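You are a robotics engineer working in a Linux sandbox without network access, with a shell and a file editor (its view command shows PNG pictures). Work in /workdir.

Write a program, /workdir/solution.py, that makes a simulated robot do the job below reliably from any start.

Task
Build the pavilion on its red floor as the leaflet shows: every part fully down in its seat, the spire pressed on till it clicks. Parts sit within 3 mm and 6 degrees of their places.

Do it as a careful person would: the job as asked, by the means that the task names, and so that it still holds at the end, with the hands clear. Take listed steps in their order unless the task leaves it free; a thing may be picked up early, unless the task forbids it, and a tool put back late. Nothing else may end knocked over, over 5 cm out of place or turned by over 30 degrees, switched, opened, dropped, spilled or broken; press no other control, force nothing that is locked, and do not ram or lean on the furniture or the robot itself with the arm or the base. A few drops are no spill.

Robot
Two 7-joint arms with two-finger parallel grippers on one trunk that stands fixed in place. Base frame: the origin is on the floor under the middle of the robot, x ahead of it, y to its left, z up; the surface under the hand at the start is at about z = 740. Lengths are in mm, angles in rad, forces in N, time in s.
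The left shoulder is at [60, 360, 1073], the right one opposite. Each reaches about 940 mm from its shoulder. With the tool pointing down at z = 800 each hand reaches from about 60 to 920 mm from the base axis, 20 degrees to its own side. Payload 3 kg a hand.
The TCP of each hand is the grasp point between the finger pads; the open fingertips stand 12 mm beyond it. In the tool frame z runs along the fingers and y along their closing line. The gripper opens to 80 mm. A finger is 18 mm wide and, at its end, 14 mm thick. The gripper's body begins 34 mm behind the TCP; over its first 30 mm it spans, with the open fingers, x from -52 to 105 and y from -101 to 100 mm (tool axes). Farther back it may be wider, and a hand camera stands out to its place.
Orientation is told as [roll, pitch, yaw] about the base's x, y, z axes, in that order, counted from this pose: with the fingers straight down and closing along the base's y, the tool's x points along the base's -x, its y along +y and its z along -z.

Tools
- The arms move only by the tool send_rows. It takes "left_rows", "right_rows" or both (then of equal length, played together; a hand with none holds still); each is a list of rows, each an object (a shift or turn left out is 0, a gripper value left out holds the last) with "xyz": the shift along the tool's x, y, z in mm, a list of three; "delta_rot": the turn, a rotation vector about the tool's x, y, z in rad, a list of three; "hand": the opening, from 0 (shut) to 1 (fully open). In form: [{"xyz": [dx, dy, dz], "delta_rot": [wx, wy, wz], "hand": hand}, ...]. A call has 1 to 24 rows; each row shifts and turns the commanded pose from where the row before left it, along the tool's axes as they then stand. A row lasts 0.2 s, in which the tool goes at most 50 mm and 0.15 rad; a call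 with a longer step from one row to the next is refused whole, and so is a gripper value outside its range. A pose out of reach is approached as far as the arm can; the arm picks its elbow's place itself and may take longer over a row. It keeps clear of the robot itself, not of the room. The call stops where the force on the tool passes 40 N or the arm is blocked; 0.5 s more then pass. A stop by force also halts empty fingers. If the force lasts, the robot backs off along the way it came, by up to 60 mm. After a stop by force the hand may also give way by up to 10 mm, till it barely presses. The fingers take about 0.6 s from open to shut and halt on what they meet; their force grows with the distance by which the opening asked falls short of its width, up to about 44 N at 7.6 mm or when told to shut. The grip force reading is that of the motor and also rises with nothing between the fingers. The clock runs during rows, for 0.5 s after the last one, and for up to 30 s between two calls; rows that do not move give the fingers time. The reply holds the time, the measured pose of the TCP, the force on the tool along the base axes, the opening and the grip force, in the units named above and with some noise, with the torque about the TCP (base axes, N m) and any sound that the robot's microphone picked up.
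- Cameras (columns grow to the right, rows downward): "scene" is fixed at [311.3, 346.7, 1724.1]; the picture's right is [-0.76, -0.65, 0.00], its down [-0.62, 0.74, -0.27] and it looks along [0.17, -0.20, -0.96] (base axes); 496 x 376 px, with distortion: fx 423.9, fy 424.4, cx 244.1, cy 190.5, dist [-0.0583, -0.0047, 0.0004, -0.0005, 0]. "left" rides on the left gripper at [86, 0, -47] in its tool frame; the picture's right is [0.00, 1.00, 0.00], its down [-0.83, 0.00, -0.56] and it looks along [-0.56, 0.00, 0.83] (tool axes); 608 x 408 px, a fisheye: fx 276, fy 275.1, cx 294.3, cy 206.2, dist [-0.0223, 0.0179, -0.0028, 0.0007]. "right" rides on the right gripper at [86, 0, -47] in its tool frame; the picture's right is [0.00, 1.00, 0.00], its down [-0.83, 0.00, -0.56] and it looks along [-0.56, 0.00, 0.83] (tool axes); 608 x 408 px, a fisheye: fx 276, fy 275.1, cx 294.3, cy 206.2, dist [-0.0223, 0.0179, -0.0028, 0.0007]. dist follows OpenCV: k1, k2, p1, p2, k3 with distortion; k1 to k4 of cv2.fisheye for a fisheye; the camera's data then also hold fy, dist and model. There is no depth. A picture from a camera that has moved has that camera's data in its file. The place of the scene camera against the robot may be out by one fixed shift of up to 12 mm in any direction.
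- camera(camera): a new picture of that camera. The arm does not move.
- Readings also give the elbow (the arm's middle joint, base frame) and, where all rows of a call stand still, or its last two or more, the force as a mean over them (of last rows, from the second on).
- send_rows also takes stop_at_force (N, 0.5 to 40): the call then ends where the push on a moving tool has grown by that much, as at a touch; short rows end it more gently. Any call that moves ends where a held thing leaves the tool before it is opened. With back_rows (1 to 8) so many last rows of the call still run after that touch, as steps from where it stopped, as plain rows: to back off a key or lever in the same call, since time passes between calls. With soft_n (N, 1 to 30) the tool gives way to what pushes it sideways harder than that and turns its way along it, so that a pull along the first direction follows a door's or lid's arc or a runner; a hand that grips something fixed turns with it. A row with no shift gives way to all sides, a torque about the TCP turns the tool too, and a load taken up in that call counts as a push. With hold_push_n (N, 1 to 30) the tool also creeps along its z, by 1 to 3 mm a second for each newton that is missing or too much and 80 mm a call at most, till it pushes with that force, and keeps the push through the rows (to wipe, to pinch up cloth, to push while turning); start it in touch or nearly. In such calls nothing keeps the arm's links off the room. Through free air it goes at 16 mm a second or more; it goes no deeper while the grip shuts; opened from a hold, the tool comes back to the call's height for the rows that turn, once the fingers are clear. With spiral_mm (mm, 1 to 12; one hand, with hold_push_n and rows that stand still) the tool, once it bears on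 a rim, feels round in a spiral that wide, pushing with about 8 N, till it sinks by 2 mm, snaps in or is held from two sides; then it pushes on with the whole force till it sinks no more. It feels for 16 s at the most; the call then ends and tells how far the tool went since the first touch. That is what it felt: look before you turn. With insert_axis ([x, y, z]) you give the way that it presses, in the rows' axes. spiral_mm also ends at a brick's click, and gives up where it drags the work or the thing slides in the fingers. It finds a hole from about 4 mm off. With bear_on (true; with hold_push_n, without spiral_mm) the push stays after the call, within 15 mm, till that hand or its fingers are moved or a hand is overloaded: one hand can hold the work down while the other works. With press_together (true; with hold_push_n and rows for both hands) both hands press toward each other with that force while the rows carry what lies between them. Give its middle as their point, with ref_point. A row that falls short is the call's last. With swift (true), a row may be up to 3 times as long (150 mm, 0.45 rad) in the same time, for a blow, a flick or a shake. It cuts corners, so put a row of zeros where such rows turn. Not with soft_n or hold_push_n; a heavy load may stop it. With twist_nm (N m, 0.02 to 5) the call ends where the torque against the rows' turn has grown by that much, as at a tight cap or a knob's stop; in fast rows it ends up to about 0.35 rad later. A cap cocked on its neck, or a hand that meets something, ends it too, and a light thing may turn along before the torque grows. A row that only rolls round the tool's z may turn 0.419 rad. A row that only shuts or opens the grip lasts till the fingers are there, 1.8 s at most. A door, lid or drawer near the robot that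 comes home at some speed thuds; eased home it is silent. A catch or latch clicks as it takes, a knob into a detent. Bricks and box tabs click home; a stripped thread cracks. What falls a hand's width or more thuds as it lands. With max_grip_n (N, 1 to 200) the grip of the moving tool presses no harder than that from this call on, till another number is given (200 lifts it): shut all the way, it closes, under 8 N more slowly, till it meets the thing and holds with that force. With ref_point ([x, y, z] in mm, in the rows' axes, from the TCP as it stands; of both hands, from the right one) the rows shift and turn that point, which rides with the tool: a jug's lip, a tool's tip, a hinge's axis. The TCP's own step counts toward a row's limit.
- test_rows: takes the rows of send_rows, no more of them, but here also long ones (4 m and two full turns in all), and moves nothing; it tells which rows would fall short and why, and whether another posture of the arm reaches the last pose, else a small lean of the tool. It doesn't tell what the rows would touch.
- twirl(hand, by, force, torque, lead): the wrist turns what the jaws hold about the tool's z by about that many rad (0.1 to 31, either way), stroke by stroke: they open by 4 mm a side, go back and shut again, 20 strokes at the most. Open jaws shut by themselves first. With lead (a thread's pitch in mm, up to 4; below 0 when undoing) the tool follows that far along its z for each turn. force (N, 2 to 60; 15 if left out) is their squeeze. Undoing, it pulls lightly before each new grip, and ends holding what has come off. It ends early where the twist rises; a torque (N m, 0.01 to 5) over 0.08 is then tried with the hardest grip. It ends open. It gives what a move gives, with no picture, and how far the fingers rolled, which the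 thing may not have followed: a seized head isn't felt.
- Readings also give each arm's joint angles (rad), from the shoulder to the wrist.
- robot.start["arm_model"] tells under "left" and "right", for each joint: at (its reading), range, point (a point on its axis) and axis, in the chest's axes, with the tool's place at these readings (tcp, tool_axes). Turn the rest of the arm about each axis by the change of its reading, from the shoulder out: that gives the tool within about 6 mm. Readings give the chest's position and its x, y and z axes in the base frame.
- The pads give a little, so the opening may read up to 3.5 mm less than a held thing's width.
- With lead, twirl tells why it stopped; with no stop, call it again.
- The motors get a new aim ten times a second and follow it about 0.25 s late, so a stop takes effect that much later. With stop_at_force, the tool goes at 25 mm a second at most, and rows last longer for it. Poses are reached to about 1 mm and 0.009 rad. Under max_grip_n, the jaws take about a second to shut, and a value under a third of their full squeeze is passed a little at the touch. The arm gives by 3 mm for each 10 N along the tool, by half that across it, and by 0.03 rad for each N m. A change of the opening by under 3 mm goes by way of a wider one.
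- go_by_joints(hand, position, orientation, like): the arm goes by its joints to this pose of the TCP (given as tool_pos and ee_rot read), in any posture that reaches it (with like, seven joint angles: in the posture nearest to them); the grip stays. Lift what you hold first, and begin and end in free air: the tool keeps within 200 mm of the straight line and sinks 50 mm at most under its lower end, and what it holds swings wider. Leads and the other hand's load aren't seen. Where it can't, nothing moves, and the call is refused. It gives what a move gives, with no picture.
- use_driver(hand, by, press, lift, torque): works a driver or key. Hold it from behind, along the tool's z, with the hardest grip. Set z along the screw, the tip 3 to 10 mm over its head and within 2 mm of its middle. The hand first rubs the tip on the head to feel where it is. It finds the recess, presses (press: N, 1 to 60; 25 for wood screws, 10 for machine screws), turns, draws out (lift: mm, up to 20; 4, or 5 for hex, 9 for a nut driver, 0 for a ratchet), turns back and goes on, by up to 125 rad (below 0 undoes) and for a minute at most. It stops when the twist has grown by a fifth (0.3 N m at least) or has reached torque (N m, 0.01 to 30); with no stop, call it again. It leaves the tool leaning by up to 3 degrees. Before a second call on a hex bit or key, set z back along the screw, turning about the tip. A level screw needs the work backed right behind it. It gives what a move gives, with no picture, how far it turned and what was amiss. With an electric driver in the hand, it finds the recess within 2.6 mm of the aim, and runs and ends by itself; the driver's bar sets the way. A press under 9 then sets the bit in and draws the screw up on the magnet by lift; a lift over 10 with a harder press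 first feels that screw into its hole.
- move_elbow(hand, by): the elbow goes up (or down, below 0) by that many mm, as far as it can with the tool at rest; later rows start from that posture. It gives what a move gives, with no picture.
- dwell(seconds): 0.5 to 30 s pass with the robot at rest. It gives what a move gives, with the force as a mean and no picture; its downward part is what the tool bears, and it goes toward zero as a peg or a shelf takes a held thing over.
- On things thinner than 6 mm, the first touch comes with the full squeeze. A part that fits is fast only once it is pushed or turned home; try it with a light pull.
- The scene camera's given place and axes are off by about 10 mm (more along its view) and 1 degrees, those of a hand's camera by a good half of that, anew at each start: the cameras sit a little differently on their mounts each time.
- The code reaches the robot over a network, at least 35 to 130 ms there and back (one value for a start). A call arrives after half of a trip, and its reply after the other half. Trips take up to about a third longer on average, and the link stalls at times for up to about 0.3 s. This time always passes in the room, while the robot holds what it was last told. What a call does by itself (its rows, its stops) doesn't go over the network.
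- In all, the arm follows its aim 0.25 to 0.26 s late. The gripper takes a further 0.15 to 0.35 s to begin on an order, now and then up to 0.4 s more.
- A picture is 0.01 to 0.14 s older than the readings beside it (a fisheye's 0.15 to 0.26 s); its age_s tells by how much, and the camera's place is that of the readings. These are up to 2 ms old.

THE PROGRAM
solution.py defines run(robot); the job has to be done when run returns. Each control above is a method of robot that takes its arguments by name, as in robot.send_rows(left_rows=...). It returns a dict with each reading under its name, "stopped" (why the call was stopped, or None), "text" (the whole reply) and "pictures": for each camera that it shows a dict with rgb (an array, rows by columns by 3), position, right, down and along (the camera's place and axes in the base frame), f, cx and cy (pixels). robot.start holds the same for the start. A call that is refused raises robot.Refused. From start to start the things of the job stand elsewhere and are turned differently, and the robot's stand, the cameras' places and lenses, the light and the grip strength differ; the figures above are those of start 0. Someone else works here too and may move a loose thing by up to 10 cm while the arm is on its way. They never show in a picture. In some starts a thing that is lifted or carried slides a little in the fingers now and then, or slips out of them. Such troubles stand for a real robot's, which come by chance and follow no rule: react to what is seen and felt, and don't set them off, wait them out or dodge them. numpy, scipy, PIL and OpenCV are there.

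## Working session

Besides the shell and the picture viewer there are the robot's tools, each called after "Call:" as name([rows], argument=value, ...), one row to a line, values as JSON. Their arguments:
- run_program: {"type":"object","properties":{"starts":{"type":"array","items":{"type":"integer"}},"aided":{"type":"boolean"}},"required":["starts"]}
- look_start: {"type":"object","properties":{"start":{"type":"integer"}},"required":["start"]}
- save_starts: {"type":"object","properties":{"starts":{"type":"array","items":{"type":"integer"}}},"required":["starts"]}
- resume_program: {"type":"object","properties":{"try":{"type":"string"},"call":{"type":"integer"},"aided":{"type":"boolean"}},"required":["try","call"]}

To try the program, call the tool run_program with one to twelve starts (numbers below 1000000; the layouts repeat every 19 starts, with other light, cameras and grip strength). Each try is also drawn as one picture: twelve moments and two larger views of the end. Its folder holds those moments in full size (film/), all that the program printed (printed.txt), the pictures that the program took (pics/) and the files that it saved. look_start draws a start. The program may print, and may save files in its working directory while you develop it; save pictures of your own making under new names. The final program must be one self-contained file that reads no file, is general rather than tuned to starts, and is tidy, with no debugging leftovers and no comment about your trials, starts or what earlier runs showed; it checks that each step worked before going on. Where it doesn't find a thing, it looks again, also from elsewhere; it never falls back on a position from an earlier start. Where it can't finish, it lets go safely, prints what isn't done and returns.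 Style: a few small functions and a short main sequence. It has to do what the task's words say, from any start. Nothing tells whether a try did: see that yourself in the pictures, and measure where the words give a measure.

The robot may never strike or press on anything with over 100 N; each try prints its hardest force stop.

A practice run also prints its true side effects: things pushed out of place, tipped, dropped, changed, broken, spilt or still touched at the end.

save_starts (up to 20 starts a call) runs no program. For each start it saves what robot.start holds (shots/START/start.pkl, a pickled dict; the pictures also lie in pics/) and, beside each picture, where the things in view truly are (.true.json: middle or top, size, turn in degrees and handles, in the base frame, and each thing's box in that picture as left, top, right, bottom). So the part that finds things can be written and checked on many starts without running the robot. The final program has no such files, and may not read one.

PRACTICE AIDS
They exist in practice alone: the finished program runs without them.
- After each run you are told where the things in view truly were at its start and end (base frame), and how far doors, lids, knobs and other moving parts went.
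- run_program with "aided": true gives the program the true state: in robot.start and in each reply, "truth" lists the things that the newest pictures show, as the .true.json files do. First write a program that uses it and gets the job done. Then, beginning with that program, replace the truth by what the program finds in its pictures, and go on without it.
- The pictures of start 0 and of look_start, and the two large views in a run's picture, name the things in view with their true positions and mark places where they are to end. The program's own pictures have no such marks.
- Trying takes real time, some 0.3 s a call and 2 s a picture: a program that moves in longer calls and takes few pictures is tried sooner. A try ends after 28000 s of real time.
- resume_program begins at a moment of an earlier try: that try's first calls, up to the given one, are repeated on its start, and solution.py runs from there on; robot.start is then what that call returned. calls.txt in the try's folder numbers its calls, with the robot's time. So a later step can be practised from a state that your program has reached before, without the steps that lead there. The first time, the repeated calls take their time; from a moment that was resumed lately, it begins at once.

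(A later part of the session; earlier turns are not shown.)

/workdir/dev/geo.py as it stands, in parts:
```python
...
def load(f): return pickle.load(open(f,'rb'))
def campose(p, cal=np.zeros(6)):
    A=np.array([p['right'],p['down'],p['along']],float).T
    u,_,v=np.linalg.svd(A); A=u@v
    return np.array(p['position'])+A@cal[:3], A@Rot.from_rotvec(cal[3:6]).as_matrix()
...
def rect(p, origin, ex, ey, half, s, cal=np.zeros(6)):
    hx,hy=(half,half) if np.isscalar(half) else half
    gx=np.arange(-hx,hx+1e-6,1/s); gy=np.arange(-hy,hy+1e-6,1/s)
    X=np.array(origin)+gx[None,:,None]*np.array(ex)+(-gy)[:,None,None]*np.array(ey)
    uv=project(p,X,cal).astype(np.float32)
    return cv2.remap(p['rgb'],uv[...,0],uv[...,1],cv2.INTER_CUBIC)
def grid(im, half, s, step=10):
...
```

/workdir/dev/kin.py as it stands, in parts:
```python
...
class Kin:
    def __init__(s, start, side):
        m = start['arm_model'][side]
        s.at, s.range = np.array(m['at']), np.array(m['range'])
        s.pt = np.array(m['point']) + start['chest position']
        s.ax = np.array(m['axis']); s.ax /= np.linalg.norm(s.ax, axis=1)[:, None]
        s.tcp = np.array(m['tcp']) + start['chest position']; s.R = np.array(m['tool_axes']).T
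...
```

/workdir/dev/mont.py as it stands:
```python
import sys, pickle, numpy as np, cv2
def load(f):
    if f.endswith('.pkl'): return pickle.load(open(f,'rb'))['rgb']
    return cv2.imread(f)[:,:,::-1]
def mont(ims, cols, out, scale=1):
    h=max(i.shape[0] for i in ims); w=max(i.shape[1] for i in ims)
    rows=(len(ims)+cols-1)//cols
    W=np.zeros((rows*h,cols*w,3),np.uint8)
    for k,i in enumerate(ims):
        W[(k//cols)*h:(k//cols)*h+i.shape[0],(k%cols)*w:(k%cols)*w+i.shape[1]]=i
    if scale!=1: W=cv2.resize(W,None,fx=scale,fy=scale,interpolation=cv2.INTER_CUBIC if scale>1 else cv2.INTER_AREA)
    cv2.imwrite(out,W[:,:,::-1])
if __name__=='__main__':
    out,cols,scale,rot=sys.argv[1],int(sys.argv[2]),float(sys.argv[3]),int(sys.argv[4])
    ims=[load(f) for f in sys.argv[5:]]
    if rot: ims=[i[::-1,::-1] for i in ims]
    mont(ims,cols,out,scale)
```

View /tmp/v/a.png

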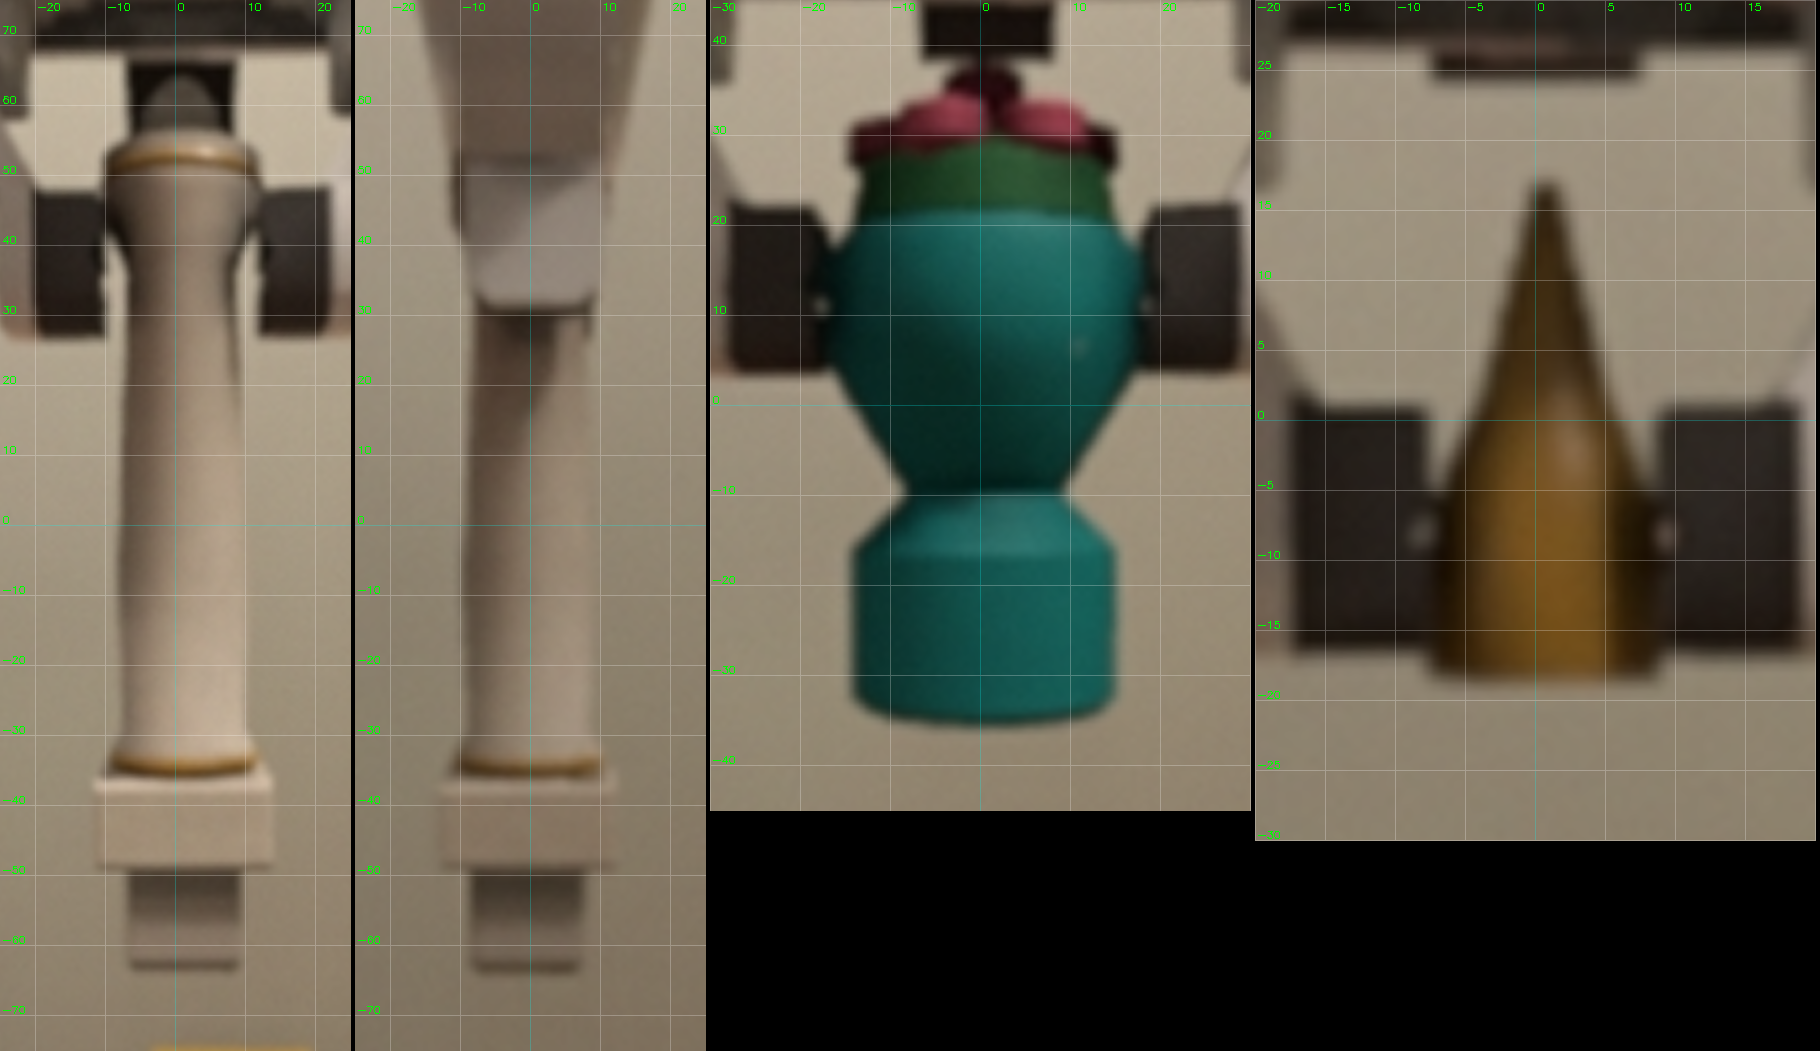

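```bash
cd /workdir; cat > dev/t4.py <<'EOF'
import sys; sys.path.insert(0,'dev')
from geo import *; from mont import mont
calR=np.r_[0.395,-2.135,10.495,np.radians([0.27,0.709,-0.379])]
calL=np.r_[3.905,3.785,14.582,np.radians([0.071,0.589,0.084])]
def side(f,zc,half,s,step=10):
    p=load(f); t,R=p['other']
    c,_=campose(p,calR); d=c-t; d[2]=0; d/=np.linalg.norm(d)
    ex=np.cross([0,0,1],d)
    print(f,'cam-tcp',c-t)
    return grid(rect(p,t+[0,0,zc],ex,[0,0,1],half,s,calR),half,s,step)
a=side('runs/007_start0/roof_s0.pkl',0,(35,30),9,5)
b=side('runs/007_start0/rail0_s1.pkl',-15,(45,35),7.7,5)
p=load('runs/005_start0/Lroof.pkl'); y=np.radians(-98)
c=grid(rect(p,[409,16,754],[np.cos(y),np.sin(y),0],[-np.sin(y),np.cos(y),0],85,4.2,calL),85,4.2)
p=load('runs/008_start0/dome_pre.pkl'); cc,_=campose(p,calL); t=np.array([403,-127,770.]); d=cc-t; print(d,[x for x in p['truth'] if 'dome' in x['name']]); d/=np.linalg.norm(d); ex=np.cross([0,0,1],d); ex/=np.linalg.norm(ex)
e=grid(rect(p,t,ex,np.cross(d,ex),40,8,calL),40,8)
mont([a,b,c,e],2,'/tmp/v/a.png')
EOF
python3 dev/t4.py; ls runs/004_start0 | tr '\n' ' '
```

```text
runs/007_start0/roof_s0.pkl cam-tcp [   0.622 -163.815  -13.588]
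runs/007_start0/rail0_s1.pkl cam-tcp [   3.02  -210.015  -21.088]
calls.txt dome.pkl film film.png floor.pkl leaf_0.pkl leaf_1.pkl leaf_2.pkl leaf_3.pkl leaf_4.pkl leaf_5.pkl leaf_6.pkl leaf_all.pkl pics pil.pkl printed.txt rail.pkl roof.pkl solution.py spire.pkl urn.pkl Traceback (most recent call last):
  File "/workdir/dev/t4.py", line 13, in <module>
    p=load('runs/005_start0/Lroof.pkl'); y=np.radians(-98)
  File "/workdir/dev/geo.py", line 4, in load
    def load(f): return pickle.load(open(f,'rb'))
                                    ~~~~^^^^^^^^
FileNotFoundError: [Errno 2] No such file or directory: 'runs/005_start0/Lroof.pkl'
```

View /tmp/v/a.png

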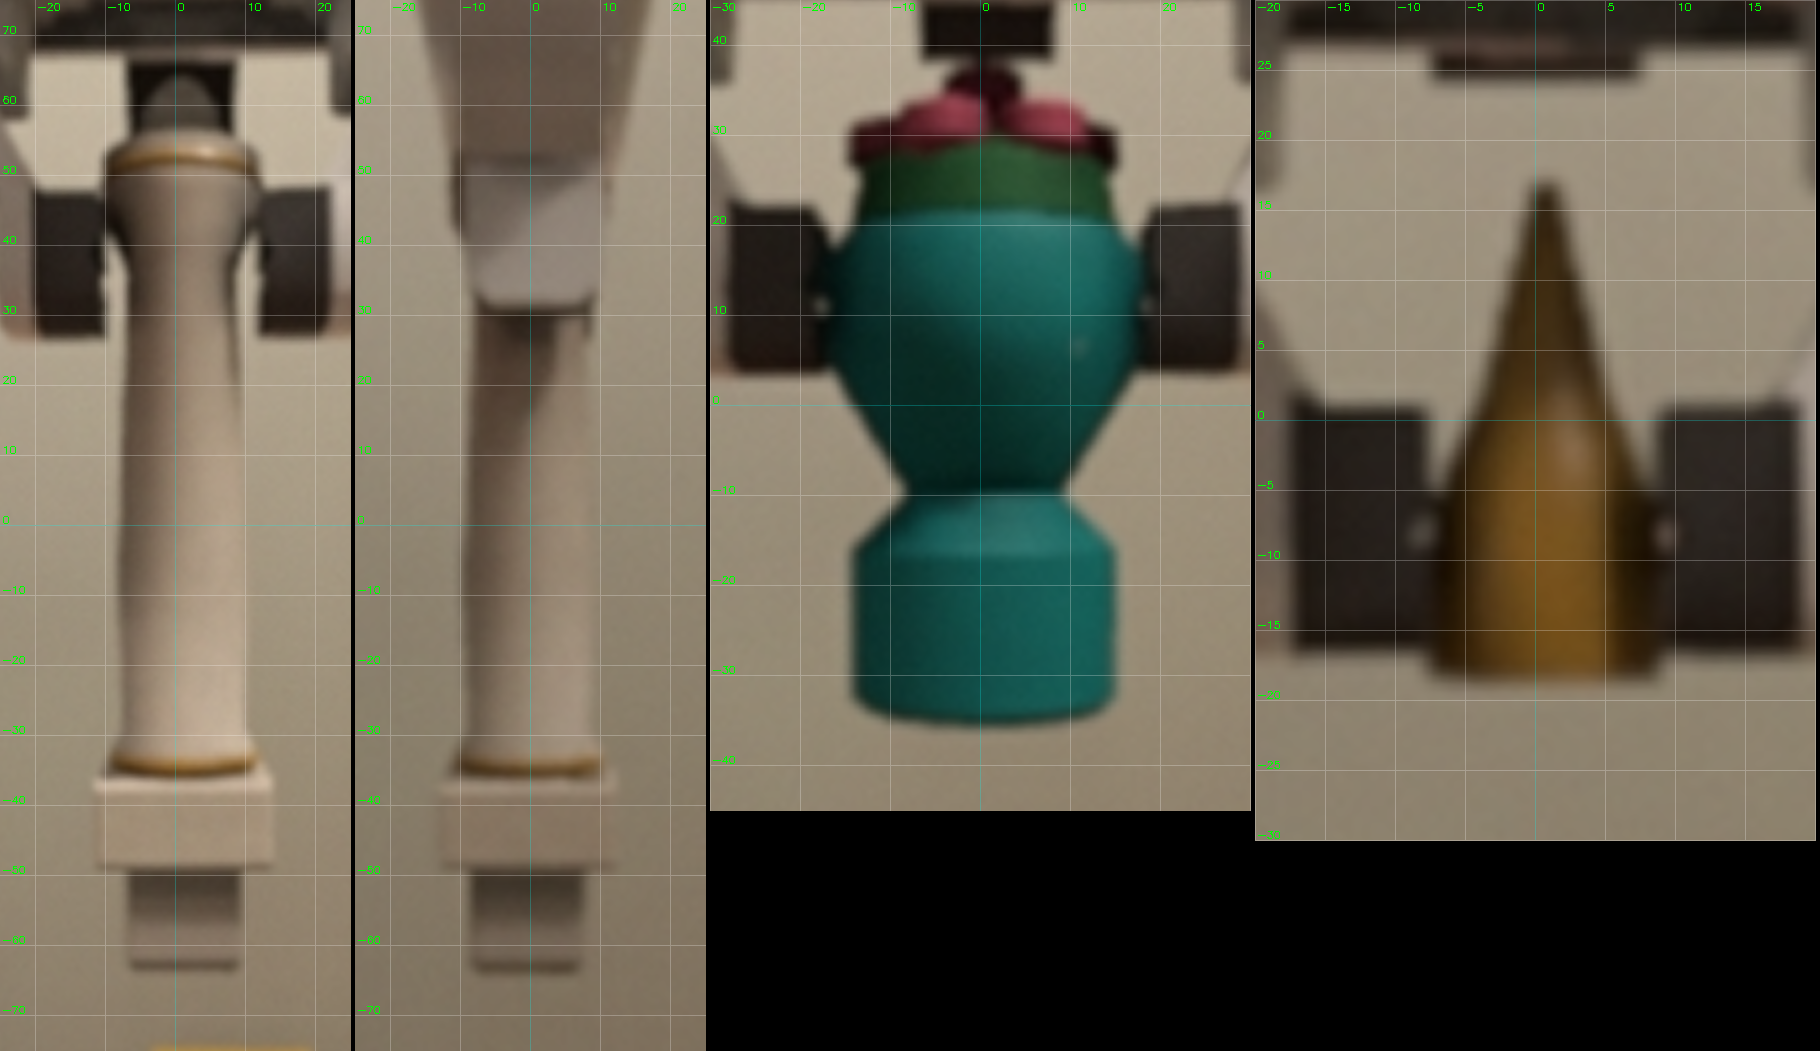

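```bash
cd /workdir; ls runs/005_start0 | tr '\n' ' '; sed -i "s#runs/005_start0/Lroof.pkl#runs/004_start0/roof.pkl#" dev/t4.py; python3 dev/t4.py
```

```text
G0.pkl G1.pkl G2.pkl G2own.pkl G3.pkl G3own.pkl G4.pkl L00.pkl L01.pkl L02.pkl L03.pkl L04.pkl L05.pkl L06.pkl L07.pkl L08.pkl L09.pkl L10.pkl L11.pkl Lblock15.pkl Lblock16.pkl Lblock17.pkl Lroof12.pkl Lroof13.pkl Lroof14.pkl R00.pkl R01.pkl R02.pkl R03.pkl R04.pkl R05.pkl R06.pkl calls.txt film film.png pics printed.txt solution.py runs/007_start0/roof_s0.pkl cam-tcp [   0.622 -163.815  -13.588]
runs/007_start0/rail0_s1.pkl cam-tcp [   3.02  -210.015  -21.088]
[-76.169   5.051  80.351] [{'name': 'onion dome', 'centre': [403.0, -127.0, 770.0], 'size': [55.0, 52.0, 60.0], 'yaw': -92.0, 'tilt': 0, 'foot_top_z': [740.0, 800.0]}]
```

View /tmp/v/a.png

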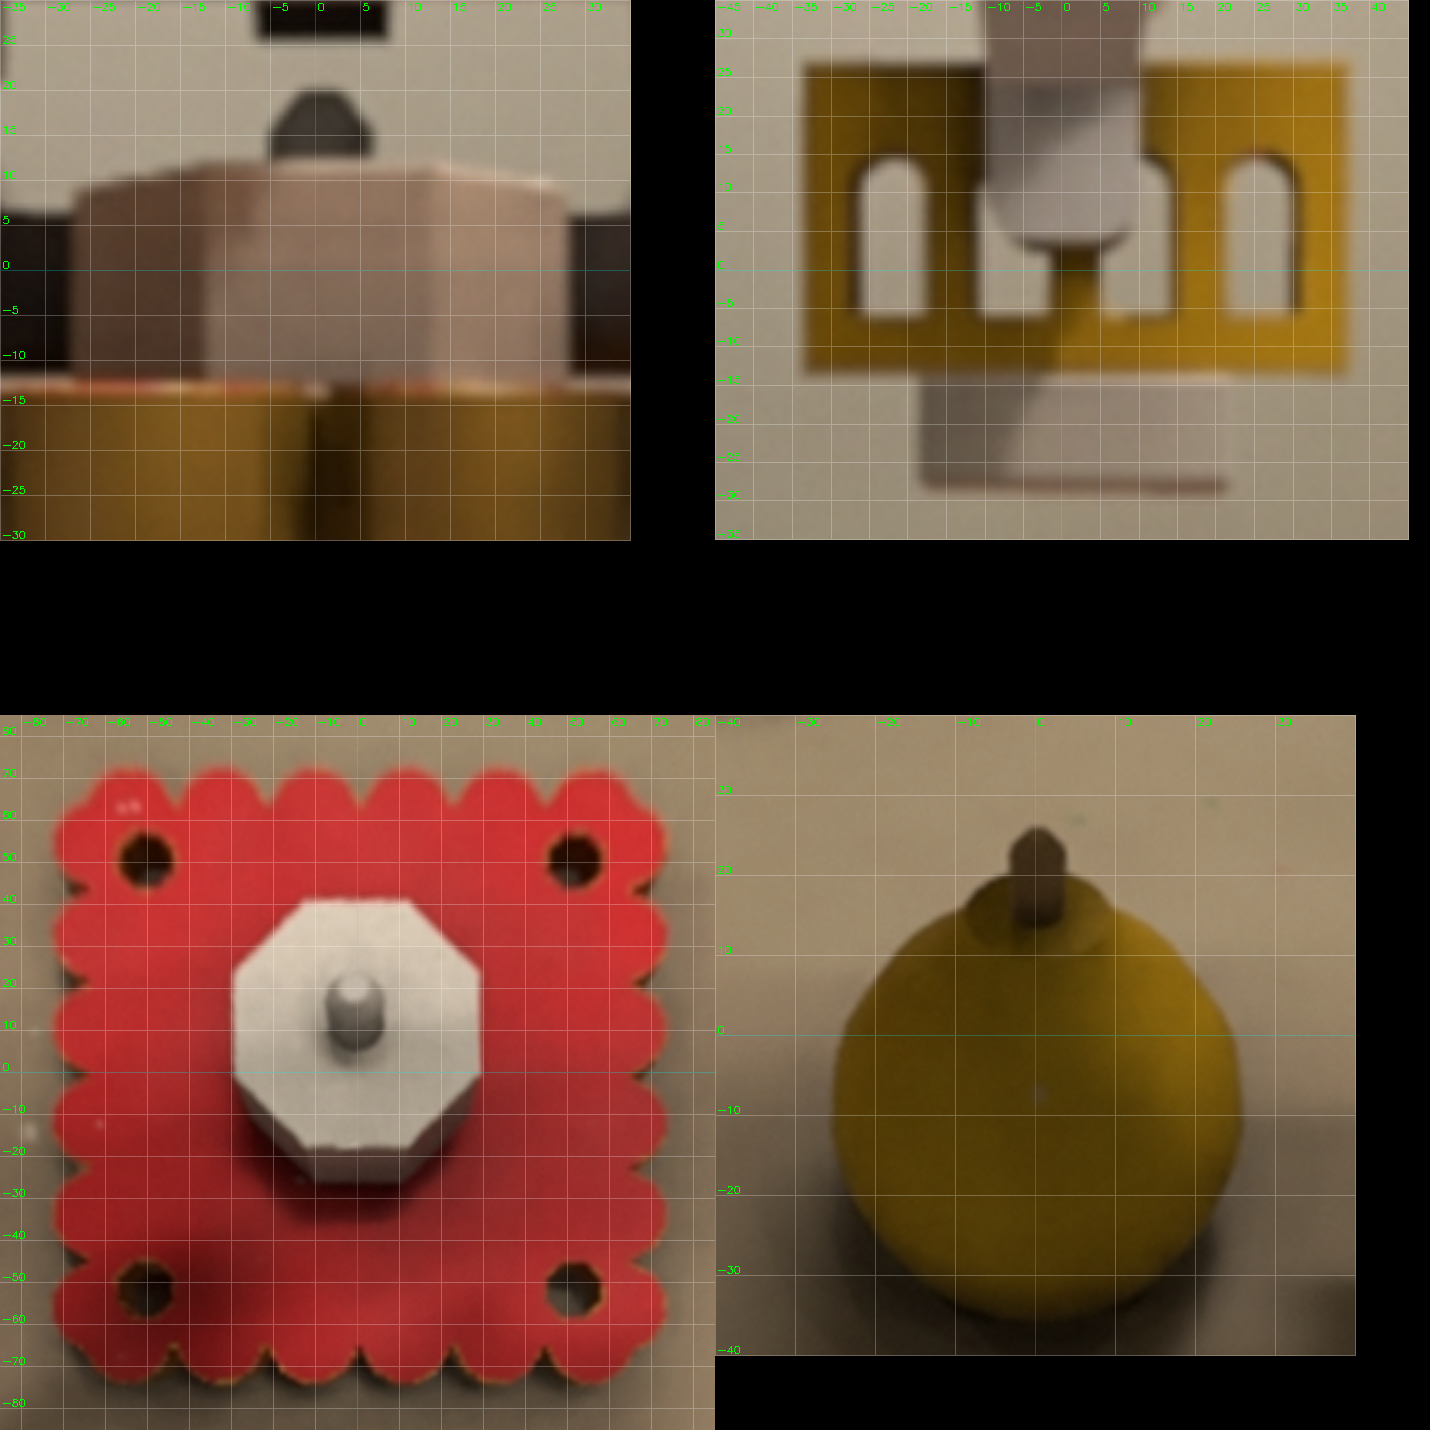

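```bash
mkdir -p /workdir/src; cd /workdir; cat > src/a_geo.py <<'EOF'
"""Builds the wedding table pavilion with the left arm, guided by its hand camera.

Lengths are in mm, angles in rad, forces in N. A pose is a 4x4 matrix.
"""
from dataclasses import dataclass
from itertools import product

import cv2
import numpy as np
from scipy.ndimage import gaussian_filter1d
from scipy.optimize import least_squares
from scipy.spatial.transform import Rotation

# ---------------------------------------------------------------- poses


def pose(shift=(0, 0, 0), turn=(0, 0, 0)):
    T = np.eye(4)
    T[:3, :3], T[:3, 3] = Rotation.from_rotvec(turn).as_matrix(), shift
    return T


def upright(x=0., y=0., z=0., yaw=0.):
    return pose((x, y, z), (0, 0, yaw))


def carry(T, points):
    return np.asarray(points) @ T[:3, :3].T + T[:3, 3]


def unit(v):
    return v / (np.linalg.norm(v, axis=-1, keepdims=True) + 1e-12)


def turn_of(T):
    return Rotation.from_matrix(T[:3, :3]).as_rotvec()


def yaw_of(T):
    return np.arctan2(T[1, 0], T[0, 0])


def tilt_of(T):
    return np.arccos(np.clip(T[2, 2], -1, 1))


def distance(A, B):
    return np.linalg.norm(A[:3, 3] - B[:3, 3])


def raised(T, height):
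    return pose((0, 0, height)) @ T


inv = np.linalg.inv

EOF
cat > src/b_shapes.py <<'EOF'
# ---------------------------------------------------------------- shapes

RED, YELLOW, TEAL, WHITE, BROWN, WOOD, PAPER, GOLD = range(8)


def ring(corners, radius=1., phase=0.):
    angle = (np.arange(corners) + phase) * 2 * np.pi / corners
    return radius * np.c_[np.cos(angle), np.sin(angle)]


def rectangle(half_x, half_y):
    return np.array([[1, 1], [-1, 1], [-1, -1], [1, -1]]) * [half_x, half_y]


def octagon(half_width):
    return ring(8, half_width / np.cos(np.pi / 8), .5)


class Shape:
    """Points on a thing's edges, and the convex solids that hide what lies behind it."""

    def __init__(self, spacing=2.5):
        self.spacing, self.solids, self.skin = spacing, [], np.zeros((0, 3))
        self.edges = np.zeros((0, 14))  # point, tangent, both face normals, sharp, colour

    def edge(self, start, end, face_a, face_b, sharp, colour):
        count = max(1, round(np.linalg.norm(end - start) / self.spacing))
        points = start + np.outer((np.arange(count) + .5) / count, end - start)
        rest = np.r_[unit(end - start), face_a, face_b, sharp, colour]
        self.edges = np.vstack([self.edges, np.c_[points, np.tile(rest, (count, 1))]])

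    def rim(self, outline, colour, at):
        """The edge of a flat face in the xy plane of `at`; the face lies left of the outline."""
        points = carry(at, np.c_[outline, np.zeros(len(outline))])
        for start, end in zip(points, np.roll(points, -1, 0)):
            self.edge(start, end, at[:3, 2], unit(np.cross(end - start, at[:3, 2])), 2, colour)
        return self

    def body(self, outline, profile, colour=None, at=np.eye(4), creases=()):
        """An outline swept along z by (scale, height) pairs; with no colour it only hides."""
        rings = [carry(at, np.c_[outline * s, np.full(len(outline), z)]) for s, z in profile]
        up = np.tile(at[:3, 2], (len(outline), 1))
        faces = [-up]
        for low, high in zip(rings, rings[1:]):
            sides = unit(np.cross(np.roll(low, -1, 0) - low, high - low))
            normals = np.vstack([sides, up[0], -up[0]])
            self.solids.append((normals, (normals * np.vstack([low, high[0], low[0]])).sum(1)))
            faces.append(sides)
        faces.append(up)
        if colour is not None:
            for k, i in product(range(len(rings)), range(len(outline))):
                self.edge(rings[k][i - 1], rings[k][i], faces[k + 1][i - 1], faces[k][i - 1],
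                          k in creases, colour)
                if k:
                    self.edge(rings[k - 1][i], rings[k][i], faces[k][i - 1], faces[k][i], 0, colour)
        return self

    def box(self, half_x, half_y, low, high, colour=None, **more):
        return self.body(rectangle(half_x, half_y), [(1, low), (1, high)], colour, **more)

    def lathe(self, profile, colour, **more):
        return self.body(ring(20), profile, colour, **more)

    def hides(self, points, eye, margin):
        """Which of the points the shape, grown by margin, hides from the eye (own frame)."""
        hidden = np.zeros(len(points), bool)
        for normals, offsets in self.solids:
            slope = (eye - points) @ normals.T + 1e-9
            crossing = (offsets + margin - points @ normals.T) / slope
            enter = np.where(slope < 0, crossing, 0).max(1)
            hidden |= enter < np.where(slope > 0, crossing, 1).min(1)
        return hidden


FLOOR_TOP, TENON, PITCH = 27.5, 14., 52.
CORNERS = rectangle(PITCH, PITCH)


def floor_shape():
    shape = Shape(3).box(80, 80, 0, 13.5).box(70, 70, 13.5, FLOOR_TOP)
    top = upright(z=FLOOR_TOP)
    shape.rim(rectangle(80, 80), RED, upright(z=13.5)).rim(rectangle(70, 70), RED, top)
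    holes = [ring(12, 16)] + [rectangle(8.4, 8.4) + c for c in CORNERS]
    for hole in holes + [rectangle(5.4, 20.4) + (x, 0) for x in (-PITCH, PITCH)]:
        shape.rim(hole[::-1], RED, top)
    return shape


def roof_shape():
    arc = np.linspace(-1.3, 1.3, 7)
    side = np.vstack([np.c_[62.5 + 11 * np.cos(arc), y + 11 * np.sin(arc)] for y in range(-55, 56, 22)])
    quarter = np.array([[0, 1], [-1, 0]])
    outline = np.vstack([side @ np.linalg.matrix_power(quarter, k) for k in range(4)])
    shape = Shape(3).box(72, 72, 0, 12).rim(outline, RED, upright(z=12))
    for corner in CORNERS:
        shape.rim(octagon(6.4)[::-1] + corner, RED, upright(z=12))
    shape.body(octagon(26), [(1, 12), (1, 34)], WHITE, creases=(0, 1))
    return shape.lathe([(5.6, 34), (5.6, 41), (2.7, 46)], None)


def railing_shape():
    shape = Shape().box(4.5, 19.5, 0, 14.5, WHITE).box(5, 35, 14.5, 54.5, YELLOW)
    arch = np.vstack([[(-5, 22.5), (5, 22.5)], ring(12, 5)[:7] + (0, 37.5)])
    for face, y in product((0, np.pi), (-24, -8, 8, 24)):
        at = upright(yaw=face) @ pose((5, y, 0), np.ones(3) * 2 * np.pi / 3 ** 1.5)
        shape.rim(arch[::-1], YELLOW, at)
    return shape


def pillar_shape():
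    shape = Shape(2).box(7.5, 7.5, .5, 14, WHITE).box(12, 12, 14, 26, WHITE)
    shape.lathe([(10.8, 26), (10.8, 28)], GOLD, creases=(0, 1))
    shape.lathe([(10, 28), (8.6, 34), (9, 55), (8.5, 75), (7.4, 98), (10, 106), (10, 112)], WHITE)
    shape.lathe([(11, 112), (11, 114.5)], GOLD, creases=(0, 1))
    return shape.lathe([(9.5, 114.5), (9, 116)], None).lathe([(5.6, 116), (5.6, 121), (2.7, 126)], WHITE)


def urn_shape():
    profile = [(13.3, 0), (14.6, 1.5), (14.6, 18), (8.6, 25), (17, 40), (17.6, 46), (17, 52), (14.7, 55.5)]
    return Shape().lathe(profile, TEAL).lathe([(14, 55.5), (14.5, 66), (5, 72)], None)


def dome_shape():
    profile = [(20, 0), (24.5, 7), (26.5, 16), (25.5, 24), (20, 33), (12, 42), (8.8, 48)]
    return Shape().lathe(profile, YELLOW).lathe([(3.4, 48), (3.4, 57), (1.5, 60)], GOLD)


def spire_shape():
    profile = [(8.1, 0), (8.4, 6), (7.8, 11), (5, 18), (2.6, 28), (1, 35.5)]
    return Shape(1.5).lathe(profile, BROWN)


def finger_shape(opening):
    shape = Shape().box(33, 103, -150, -34)
    for side in (-1, 1):
        shape.box(10, 7.5, -9, 12.5, at=pose((0, side * (opening / 2 + 7), 0)))
        shape.box(12, 10, -24, 0, at=pose((0, side * (opening / 2 + 8), -6), (side * .5, 0, 0)))
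        shape.box(13, 10, -45, -22, at=pose((0, side * (opening / 2 + 18), 0)))
    return shape


EOF
cat > src/c_vision.py <<'EOF'
# ---------------------------------------------------------------- vision

LENS = pose((86, 0, -47))
LENS[:3, :3] = unit(np.array([[0, 1, 0], [-.826, 0, -.563], [-.563, 0, .826]])).T
LIKENESS = np.array([[1, -1, 0], [-.2, 1, -.9], [-1, 1, 0], [-.6, 0, 1], [.8, .2, -1.4],
                     [1, 0, -1], [.3, .3, .4], [.5, .5, -1.2]], np.float32)


class View:
    """A picture of the hand camera; `mount` corrects the camera's place on the hand."""

    def __init__(self, picture, opening, mount=np.eye(4), tint=(1, 1, 1)):
        axes = np.array([picture[key] for key in ("right", "down", "along")]).T
        self.given = pose(picture["position"], Rotation.from_matrix(axes).as_rotvec())
        self.tool, self.mount = self.given @ inv(LENS), mount
        self.focal = np.array([picture["f"], picture["fy"]])
        self.centre = np.array([picture["cx"], picture["cy"]])
        self.warp = np.r_[picture["dist"][3::-1], 1]
        self.rgb = (picture["rgb"] / 255 / np.array(tint)).astype(np.float32)
        self.fingers = finger_shape(opening)

    @property
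    def camera(self):
        return self.given @ self.mount

    def project(self, points):
        local = carry(inv(self.camera), points)
        across = np.hypot(local[..., :1], local[..., 1:2]) + 1e-9
        angle = np.arctan2(across, local[..., 2:])
        radius = np.minimum(angle, 1.5) * np.polyval(self.warp, np.minimum(angle, 1.5) ** 2)
        return self.centre + self.focal * radius * local[..., :2] / across

    def shows(self, points, hiders=()):
        """Which points lie in the picture, hidden by neither the fingers nor the hiders."""
        pixels = self.project(points)
        shown = np.linalg.norm((pixels - self.centre) / self.focal, axis=1) < 1.03
        shown &= ((pixels > 4) & (pixels < np.array(self.rgb.shape[1::-1]) - 5)).all(1)
        for shape, T in [(self.fingers, self.tool), *hiders]:
            back = inv(T)
            shown[shown] = ~shape.hides(carry(back, points[shown]), carry(back, self.camera[:3, 3]), .8)
        return shown


def sample(image, pixels):
    pixels = pixels.astype(np.float32)
    return cv2.remap(image, pixels[..., 0], pixels[..., 1], cv2.INTER_LINEAR, borderMode=cv2.BORDER_REPLICATE)


def outline(view, shape, T, hiders):
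    """The visible edge points of a shape, their outward directions in the picture, their colours."""
    points, tangent, face_a, face_b, (sharp, colour, *_) = (
        *np.split(shape.edges[:, :12], 4, 1), shape.edges[:, 12:].T)
    eye = carry(inv(T), view.camera[:3, 3])
    sight = unit(eye - points)
    front_a, front_b = (face_a * sight).sum(1) > .15 * (sharp == 2), (face_b * sight).sum(1) > 0
    keep = np.where(sharp == 2, front_a, (front_a != front_b) | (front_a & (sharp == 1)))
    outward = np.where((front_a & (sharp > 0))[:, None], face_b, unit(face_a + face_b))
    keep[keep] = ~shape.hides(points[keep], eye, -.25)
    keep[keep] = view.shows(carry(T, points[keep]), hiders)
    points = points[keep]
    pixels, ahead, outside = (view.project(carry(T, points + .1 * step))
                              for step in (0, tangent[keep], outward[keep]))
    normal = unit(ahead - pixels)[:, ::-1] * [1, -1]
    normal *= np.sign(((outside - pixels) * normal).sum(1))[:, None]
    return points, normal, colour[keep].astype(int)


def nearest_edges(view, pixels, normal, reach):
    """How far along each normal the nearest clear colour edge lies, and how much it counts."""
    steps = np.arange(-reach - 2, reach + 2.01, .5)
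    line = pixels[:, None] + steps[:, None] * normal[:, None]
    beside = normal[:, None, ::-1] * [1, -1]
    profile = sum(sample(view.rgb, line + k * beside) for k in (-1, 0, 1)) / 3
    slope = np.linalg.norm(gaussian_filter1d(profile, 1.5, axis=1, order=1), axis=2)
    slope /= np.linalg.norm(profile, axis=2).mean(1, keepdims=True) + .1
    peak = (slope >= np.roll(slope, 1, 1)) & (slope > np.roll(slope, -1, 1)) & (abs(steps) <= reach)
    best = (peak * slope * np.exp(-.7 * (steps / reach) ** 2)).argmax(1).clip(1, len(steps) - 2)
    before, top, after = (slope[np.arange(len(best)), best + k] for k in (-1, 0, 1))
    offset = steps[best] + .25 * np.clip((after - before) / (2 * top - before - after + 1e-9), -1, 1)
    return offset, peak.any(1) * np.clip(top / .02 - .4, 0, 1)


def shifted(T, frame, step):
    return frame @ pose(step[:3], step[3:6]) @ inv(frame) @ T


def search(view, shape, T, spread, frame, hiders):
    """The pose within `spread` of T at which the shape's outline best bounds its colours."""
    random = np.random.default_rng(0)
    for blur, share in ((4, 1), (2.5, .4), (1.3, .15)):
        points, normal, colour = outline(view, shape, T, hiders)
        if len(points) < 8:
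            break
        thin = slice(None, None, 1 + len(points) // 250)
        points, normal, colour = points[thin], normal[thin], colour[thin]
        steps = random.uniform(-1, 1, (1000, 6)) * spread * share
        steps[0] = 0
        local = carry(inv(frame) @ T, points)
        moved = local @ Rotation.from_rotvec(steps[:, 3:]).as_matrix().swapaxes(1, 2) + steps[:, None, :3]
        pixels, score = view.project(carry(frame, moved)), 0
        for c in set(colour):
            image = cv2.GaussianBlur(view.rgb @ LIKENESS[c], (0, 0), blur / 2)
            at, out = pixels[:, colour == c], blur * normal[colour == c]
            score = score + np.tanh(8 * (sample(image, at - out) - sample(image, at + out))).sum(1)
        T = shifted(T, frame, steps[score.argmax()])
    return T


def refine(views, shape, T, spread, frame, hiders, calibrate=False):
    """Pulls the outline onto the pictures' edges. Returns the pose and the share that matches."""
    scale = np.r_[spread, np.multiply(calibrate, [15, 15, 15, .02, .02, .02])]
    free, mount = np.flatnonzero(scale), views[0].mount

    def place(x):
        step = np.zeros(12)
        step[free] = x * scale[free]
        for view in views:
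            view.mount = mount @ pose(step[6:9], step[9:])
        return shifted(T, frame, step)

    def misses(x):
        at = place(x)
        return np.concatenate([((view.project(carry(at, points)) - goal) * normal).sum(1)
                               for view, points, goal, normal, _ in matches])

    x = np.zeros(len(free))
    for reach in (4, 3, 2, 2):
        matches, at = [], place(x)
        for view in views:
            points, normal, _ = outline(view, shape, at, hiders)
            if len(points) >= 8:
                pixels = view.project(carry(at, points))
                offset, weight = nearest_edges(view, pixels, normal, reach)
                matches.append((view, points, pixels + offset[:, None] * normal, normal, weight))
        if not matches:
            return at, 0.
        weight, miss = np.concatenate([m[4] for m in matches]), misses(x)
        slopes = np.array([(misses(x + 1e-4 * e) - miss) / 1e-4 for e in np.eye(len(x))]).T
        for _ in range(5):
            weighted = slopes.T * weight / (1 + (miss / (.25 * reach)) ** 2)
            step = -np.linalg.solve(weighted @ slopes + np.eye(len(x)), weighted @ miss + x)
            x, miss = x + step, miss + slopes @ step
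    return place(x), np.mean(np.minimum(2 * weight, 1) * (abs(miss) < .8))


def locate(view, shape, T, spread, frame=None, hiders=()):
    """The pose of a shape expected near T, and how well it fits (0 to 1).

    `spread` bounds its shifts and turns along the axes of `frame`, by default its own.
    """
    frame, spread = T if frame is None else frame, np.array(spread, float)
    guesses = T, search(view, shape, T, spread, frame, hiders)
    return max((refine([view], shape, guess, spread, frame, hiders) for guess in guesses), key=lambda f: f[1])


EOF
cat > dev/lib.py <<'EOF'
import glob, pickle, time, sys, os
exec(''.join(open(f).read() for f in sorted(glob.glob('/workdir/src/[a-y]_*.py'))))
sys.path.insert(0,'/workdir/dev')
from mont import mont
np.set_printoptions(precision=2, suppress=True, linewidth=190)
def load(f): return pickle.load(open(f,'rb'))
def calpose(c): return pose(c[:3], np.radians(c[3:]))
CAL0 = calpose([3.905,3.785,14.582,0.071,0.589,0.084]); CAL0R = calpose([0.395,-2.135,10.495,0.27,0.709,-0.379])
def view(f, mount=np.eye(4), tint=(1,1,1)):
    p=load(f); v=View(p,p['w'],mount,tint); v.pic=p; return v
def six(T): return np.r_[T[:3,3], np.degrees(turn_of(T))]
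def draw(v, items, s=3, crop=True, size=None, hiders=()):
    im=v.pic['rgb'] if hasattr(v,'pic') else (v.rgb.clip(0,1)*255).astype(np.uint8)
    P=[v.project(carry(T,outline(v,sh,T,hiders)[0])) for sh,T in items]
    A=np.vstack(P)
    H,W=im.shape[:2]
    if crop and len(A): lo=np.maximum(A.min(0)-15,0).astype(int); hi=np.minimum(A.max(0)+15,[W,H]).astype(int)
    else: lo=np.zeros(2,int); hi=np.array([W,H])
    if size: s=size/(hi-lo).max()
    im=cv2.resize(im[lo[1]:hi[1],lo[0]:hi[0]],None,fx=s,fy=s,interpolation=cv2.INTER_CUBIC)
    for k,p in enumerate(P):
        for u in (p-lo+.5)*s-.5: cv2.circle(im,tuple(np.round(u).astype(int)),1,[(0,255,0),(0,255,255),(255,0,255),(60,60,255)][k%4],-1)
    return np.ascontiguousarray(im[::-1,::-1])
EOF
cat > dev/t5.py <<'EOF'
exec(open('/workdir/dev/lib.py').read())
t=time.time(); F=floor_shape(); print(time.time()-t)
p=load('data/0/C0.pkl'); print(p['right'],p['along'],p['position'],p['tcp']); v=view('data/0/C0.pkl'); print(six(inv(v.tool)@np.block([[p['R'],p['tcp'][:,None]],[0,0,0,1]])))
cals={}
for k in range(19):
    T=load(f'data/{k}/T.pkl')['pavilion floor']; T0=upright(*T['centre'][:2],740,np.radians(T['yaw']))
    V=[view(f'data/{k}/C{i}.pkl') for i in range(4)]
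    t=time.time()
    fits=[locate(v,F,T0,[20,20,20,0,0,.05]) for v in V]
    def res(x):
        m=pose(x[:3],x[3:6]); return np.concatenate([(carry(v.given@m@inv(v.given)@f,[[60,60,27],[-60,60,27],[0,-60,27]])-carry(upright(*x[6:]),[[60,60,27],[-60,60,27],[0,-60,27]])).ravel() for v,(f,q) in zip(V,fits)]+[x[:6]*[.02,.02,.02,20,20,20]])
    x=least_squares(res,np.r_[np.zeros(6),T0[:3,3],yaw_of(T0)]).x
    for v in V: v.mount=pose(x[:3],x[3:6])
    Tf=upright(*x[6:])
    for _ in range(2): Tf,q=refine(V,F,Tf,np.array([20,20,20,0,0,.1]),Tf,(),True)
    each=np.array([six(inv(Tf)@refine([v],F,Tf,np.array([5,5,0,0,0,.1]),Tf,())[0])[[0,1,5]] for v in V])
    print(k,np.array([f[1] for f in fits]),'q %.2f'%q,'err',six(inv(T0)@Tf)[[0,1,2,5]],'cal',six(V[0].mount),'each',abs(each).max(0),'%.1fs'%(time.time()-t))
    cals[k]=(V[0].mount,Tf)
    if k==0: mont([draw(v,[(F,Tf)],size=800) for v in V[:2]],2,'/tmp/v/a.png')
pickle.dump(cals,open('data/cals.pkl','wb'))
EOF
python3 dev/t5.py
```

```text
0.005758762359619141
[-0.96  0.27  0.  ] [ 0.15  0.54 -0.83] [407.7  83.5 974.5] [430.6 166.3 927.5]
[-0.08 -0.   -0.32 -0.09 -0.1  -0.07]
0 [0.95 0.86 0.9  0.89] q 0.92 err [ 0.15 -0.19 -0.95 -0.11] cal [ 5.01  3.36 13.93 -0.06  0.33  0.42] each [0.06 0.04 0.02] 1.0s
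1 [0.92 0.88 0.97 0.89] q 0.92 err [ 0.95  0.41 -1.06  0.14] cal [-2.39  4.7   1.04 -0.03  0.35  0.24] each [0.11 0.07 0.02] 1.0s
2 [0.92 0.98 0.98 0.96] q 0.96 err [ 0.47 -0.71 -0.87 -0.4 ] cal [ 1.67 -2.64 -9.82  0.16  0.16  0.27] each [0.06 0.07 0.04] 1.0s
3 [0.91 0.98 0.94 0.9 ] q 0.93 err [ 0.65  0.32 -0.65 -0.84] cal [-2.25 -5.12  0.85 -0.13 -0.52  0.51] each [0.12 0.23 0.05] 0.8s
4 [0.98 0.94 0.93 0.91] q 0.94 err [-0.1  -0.27 -0.06  0.22] cal [ 0.59 -3.93 -3.08 -0.22  0.03  0.39] each [0.13 0.27 0.02] 0.6s
5 [0.93 0.89 0.9  0.88] q 0.93 err [-0.12  0.49 -0.64 -0.77] cal [ 0.55  3.29 -1.13 -0.58  0.21  0.53] each [0.04 0.08 0.03] 1.0s
6 [0.92 0.97 0.96 0.91] q 0.94 err [-0.06  0.21 -0.34 -0.43] cal [ 7.04 -2.22 -2.   -0.23 -0.36  0.11] each [0.06 0.12 0.05] 0.8s
7 [0.98 0.96 0.93 0.93] q 0.94 err [-0.73  0.07 -0.14 -1.23] cal [ 6.5  -0.59  7.51  0.05 -0.37  0.52] each [0.07 0.08 0.04] 0.6s
8 [0.97 0.91 0.96 0.91] q 0.96 err [ 0.44  0.7  -0.44 -0.22] cal [ -1.57   2.52 -19.11   0.08   0.72   0.29] each [0.09 0.15 0.06] 0.8s
9 [0.89 0.92 0.96 0.85] q 0.95 err [ 0.02  0.56 -1.1   0.91] cal [-5.74 -2.68 -0.34 -0.99  0.28 -0.78] each [0.13 0.12 0.03] 0.7s
10 [0.99 0.9  0.91 0.95] q 0.94 err [ 0.2   0.66 -1.73 -0.17] cal [-2.7   0.38 -4.05 -0.03  0.11 -0.72] each [0.03 0.03 0.02] 0.7s
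11 [0.95 0.91 0.97 0.93] q 0.95 err [ 0.71  0.1   0.28 -0.2 ] cal [ 1.03  0.72 -7.54 -0.27  0.23 -0.46] each [0.16 0.07 0.05] 0.6s
12 [0.97 0.94 0.96 0.91] q 0.94 err [ 0.2   0.61 -0.41  0.66] cal [ 1.86  0.23  3.57  0.1   0.49 -0.46] each [0.07 0.06 0.04] 0.7s
13 [0.99 0.93 0.93 0.96] q 0.95 err [ 0.36 -0.19 -1.51 -0.76] cal [-0.32  1.25 -6.47  0.08 -0.    0.62] each [0.09 0.1  0.06] 0.7s
14 [0.88 0.94 0.91 0.86] q 0.92 err [ 0.13 -0.45 -1.26  0.44] cal [-0.85 -2.78  0.82 -0.63  0.35 -0.66] each [0.06 0.13 0.03] 0.7s
15 [0.95 0.98 0.99 0.88] q 0.95 err [-0.16 -0.43 -0.75 -0.96] cal [-0.44 -1.64 -0.36 -0.41 -0.35  0.45] each [0.06 0.05 0.03] 0.8s
16 [0.92 0.96 0.95 0.9 ] q 0.94 err [ 0.18  0.7  -0.64 -0.37] cal [ 3.04 -0.26  4.95 -0.45 -0.4   0.77] each [0.08 0.05 0.03] 0.9s
17 [0.97 0.93 0.93 0.9 ] q 0.92 err [ 0.93  0.6  -0.93  0.22] cal [ 2.    7.93  9.84  0.57 -0.35  0.12] each [0.12 0.21 0.03] 0.9s
18 [0.94 0.87 0.92 0.91] q 0.92 err [ 0.46 -0.29 -0.02  0.53] cal [-5.19 -1.93  3.52 -0.43  0.52 -0.85] each [0.17 0.05 0.05] 1.0s
```

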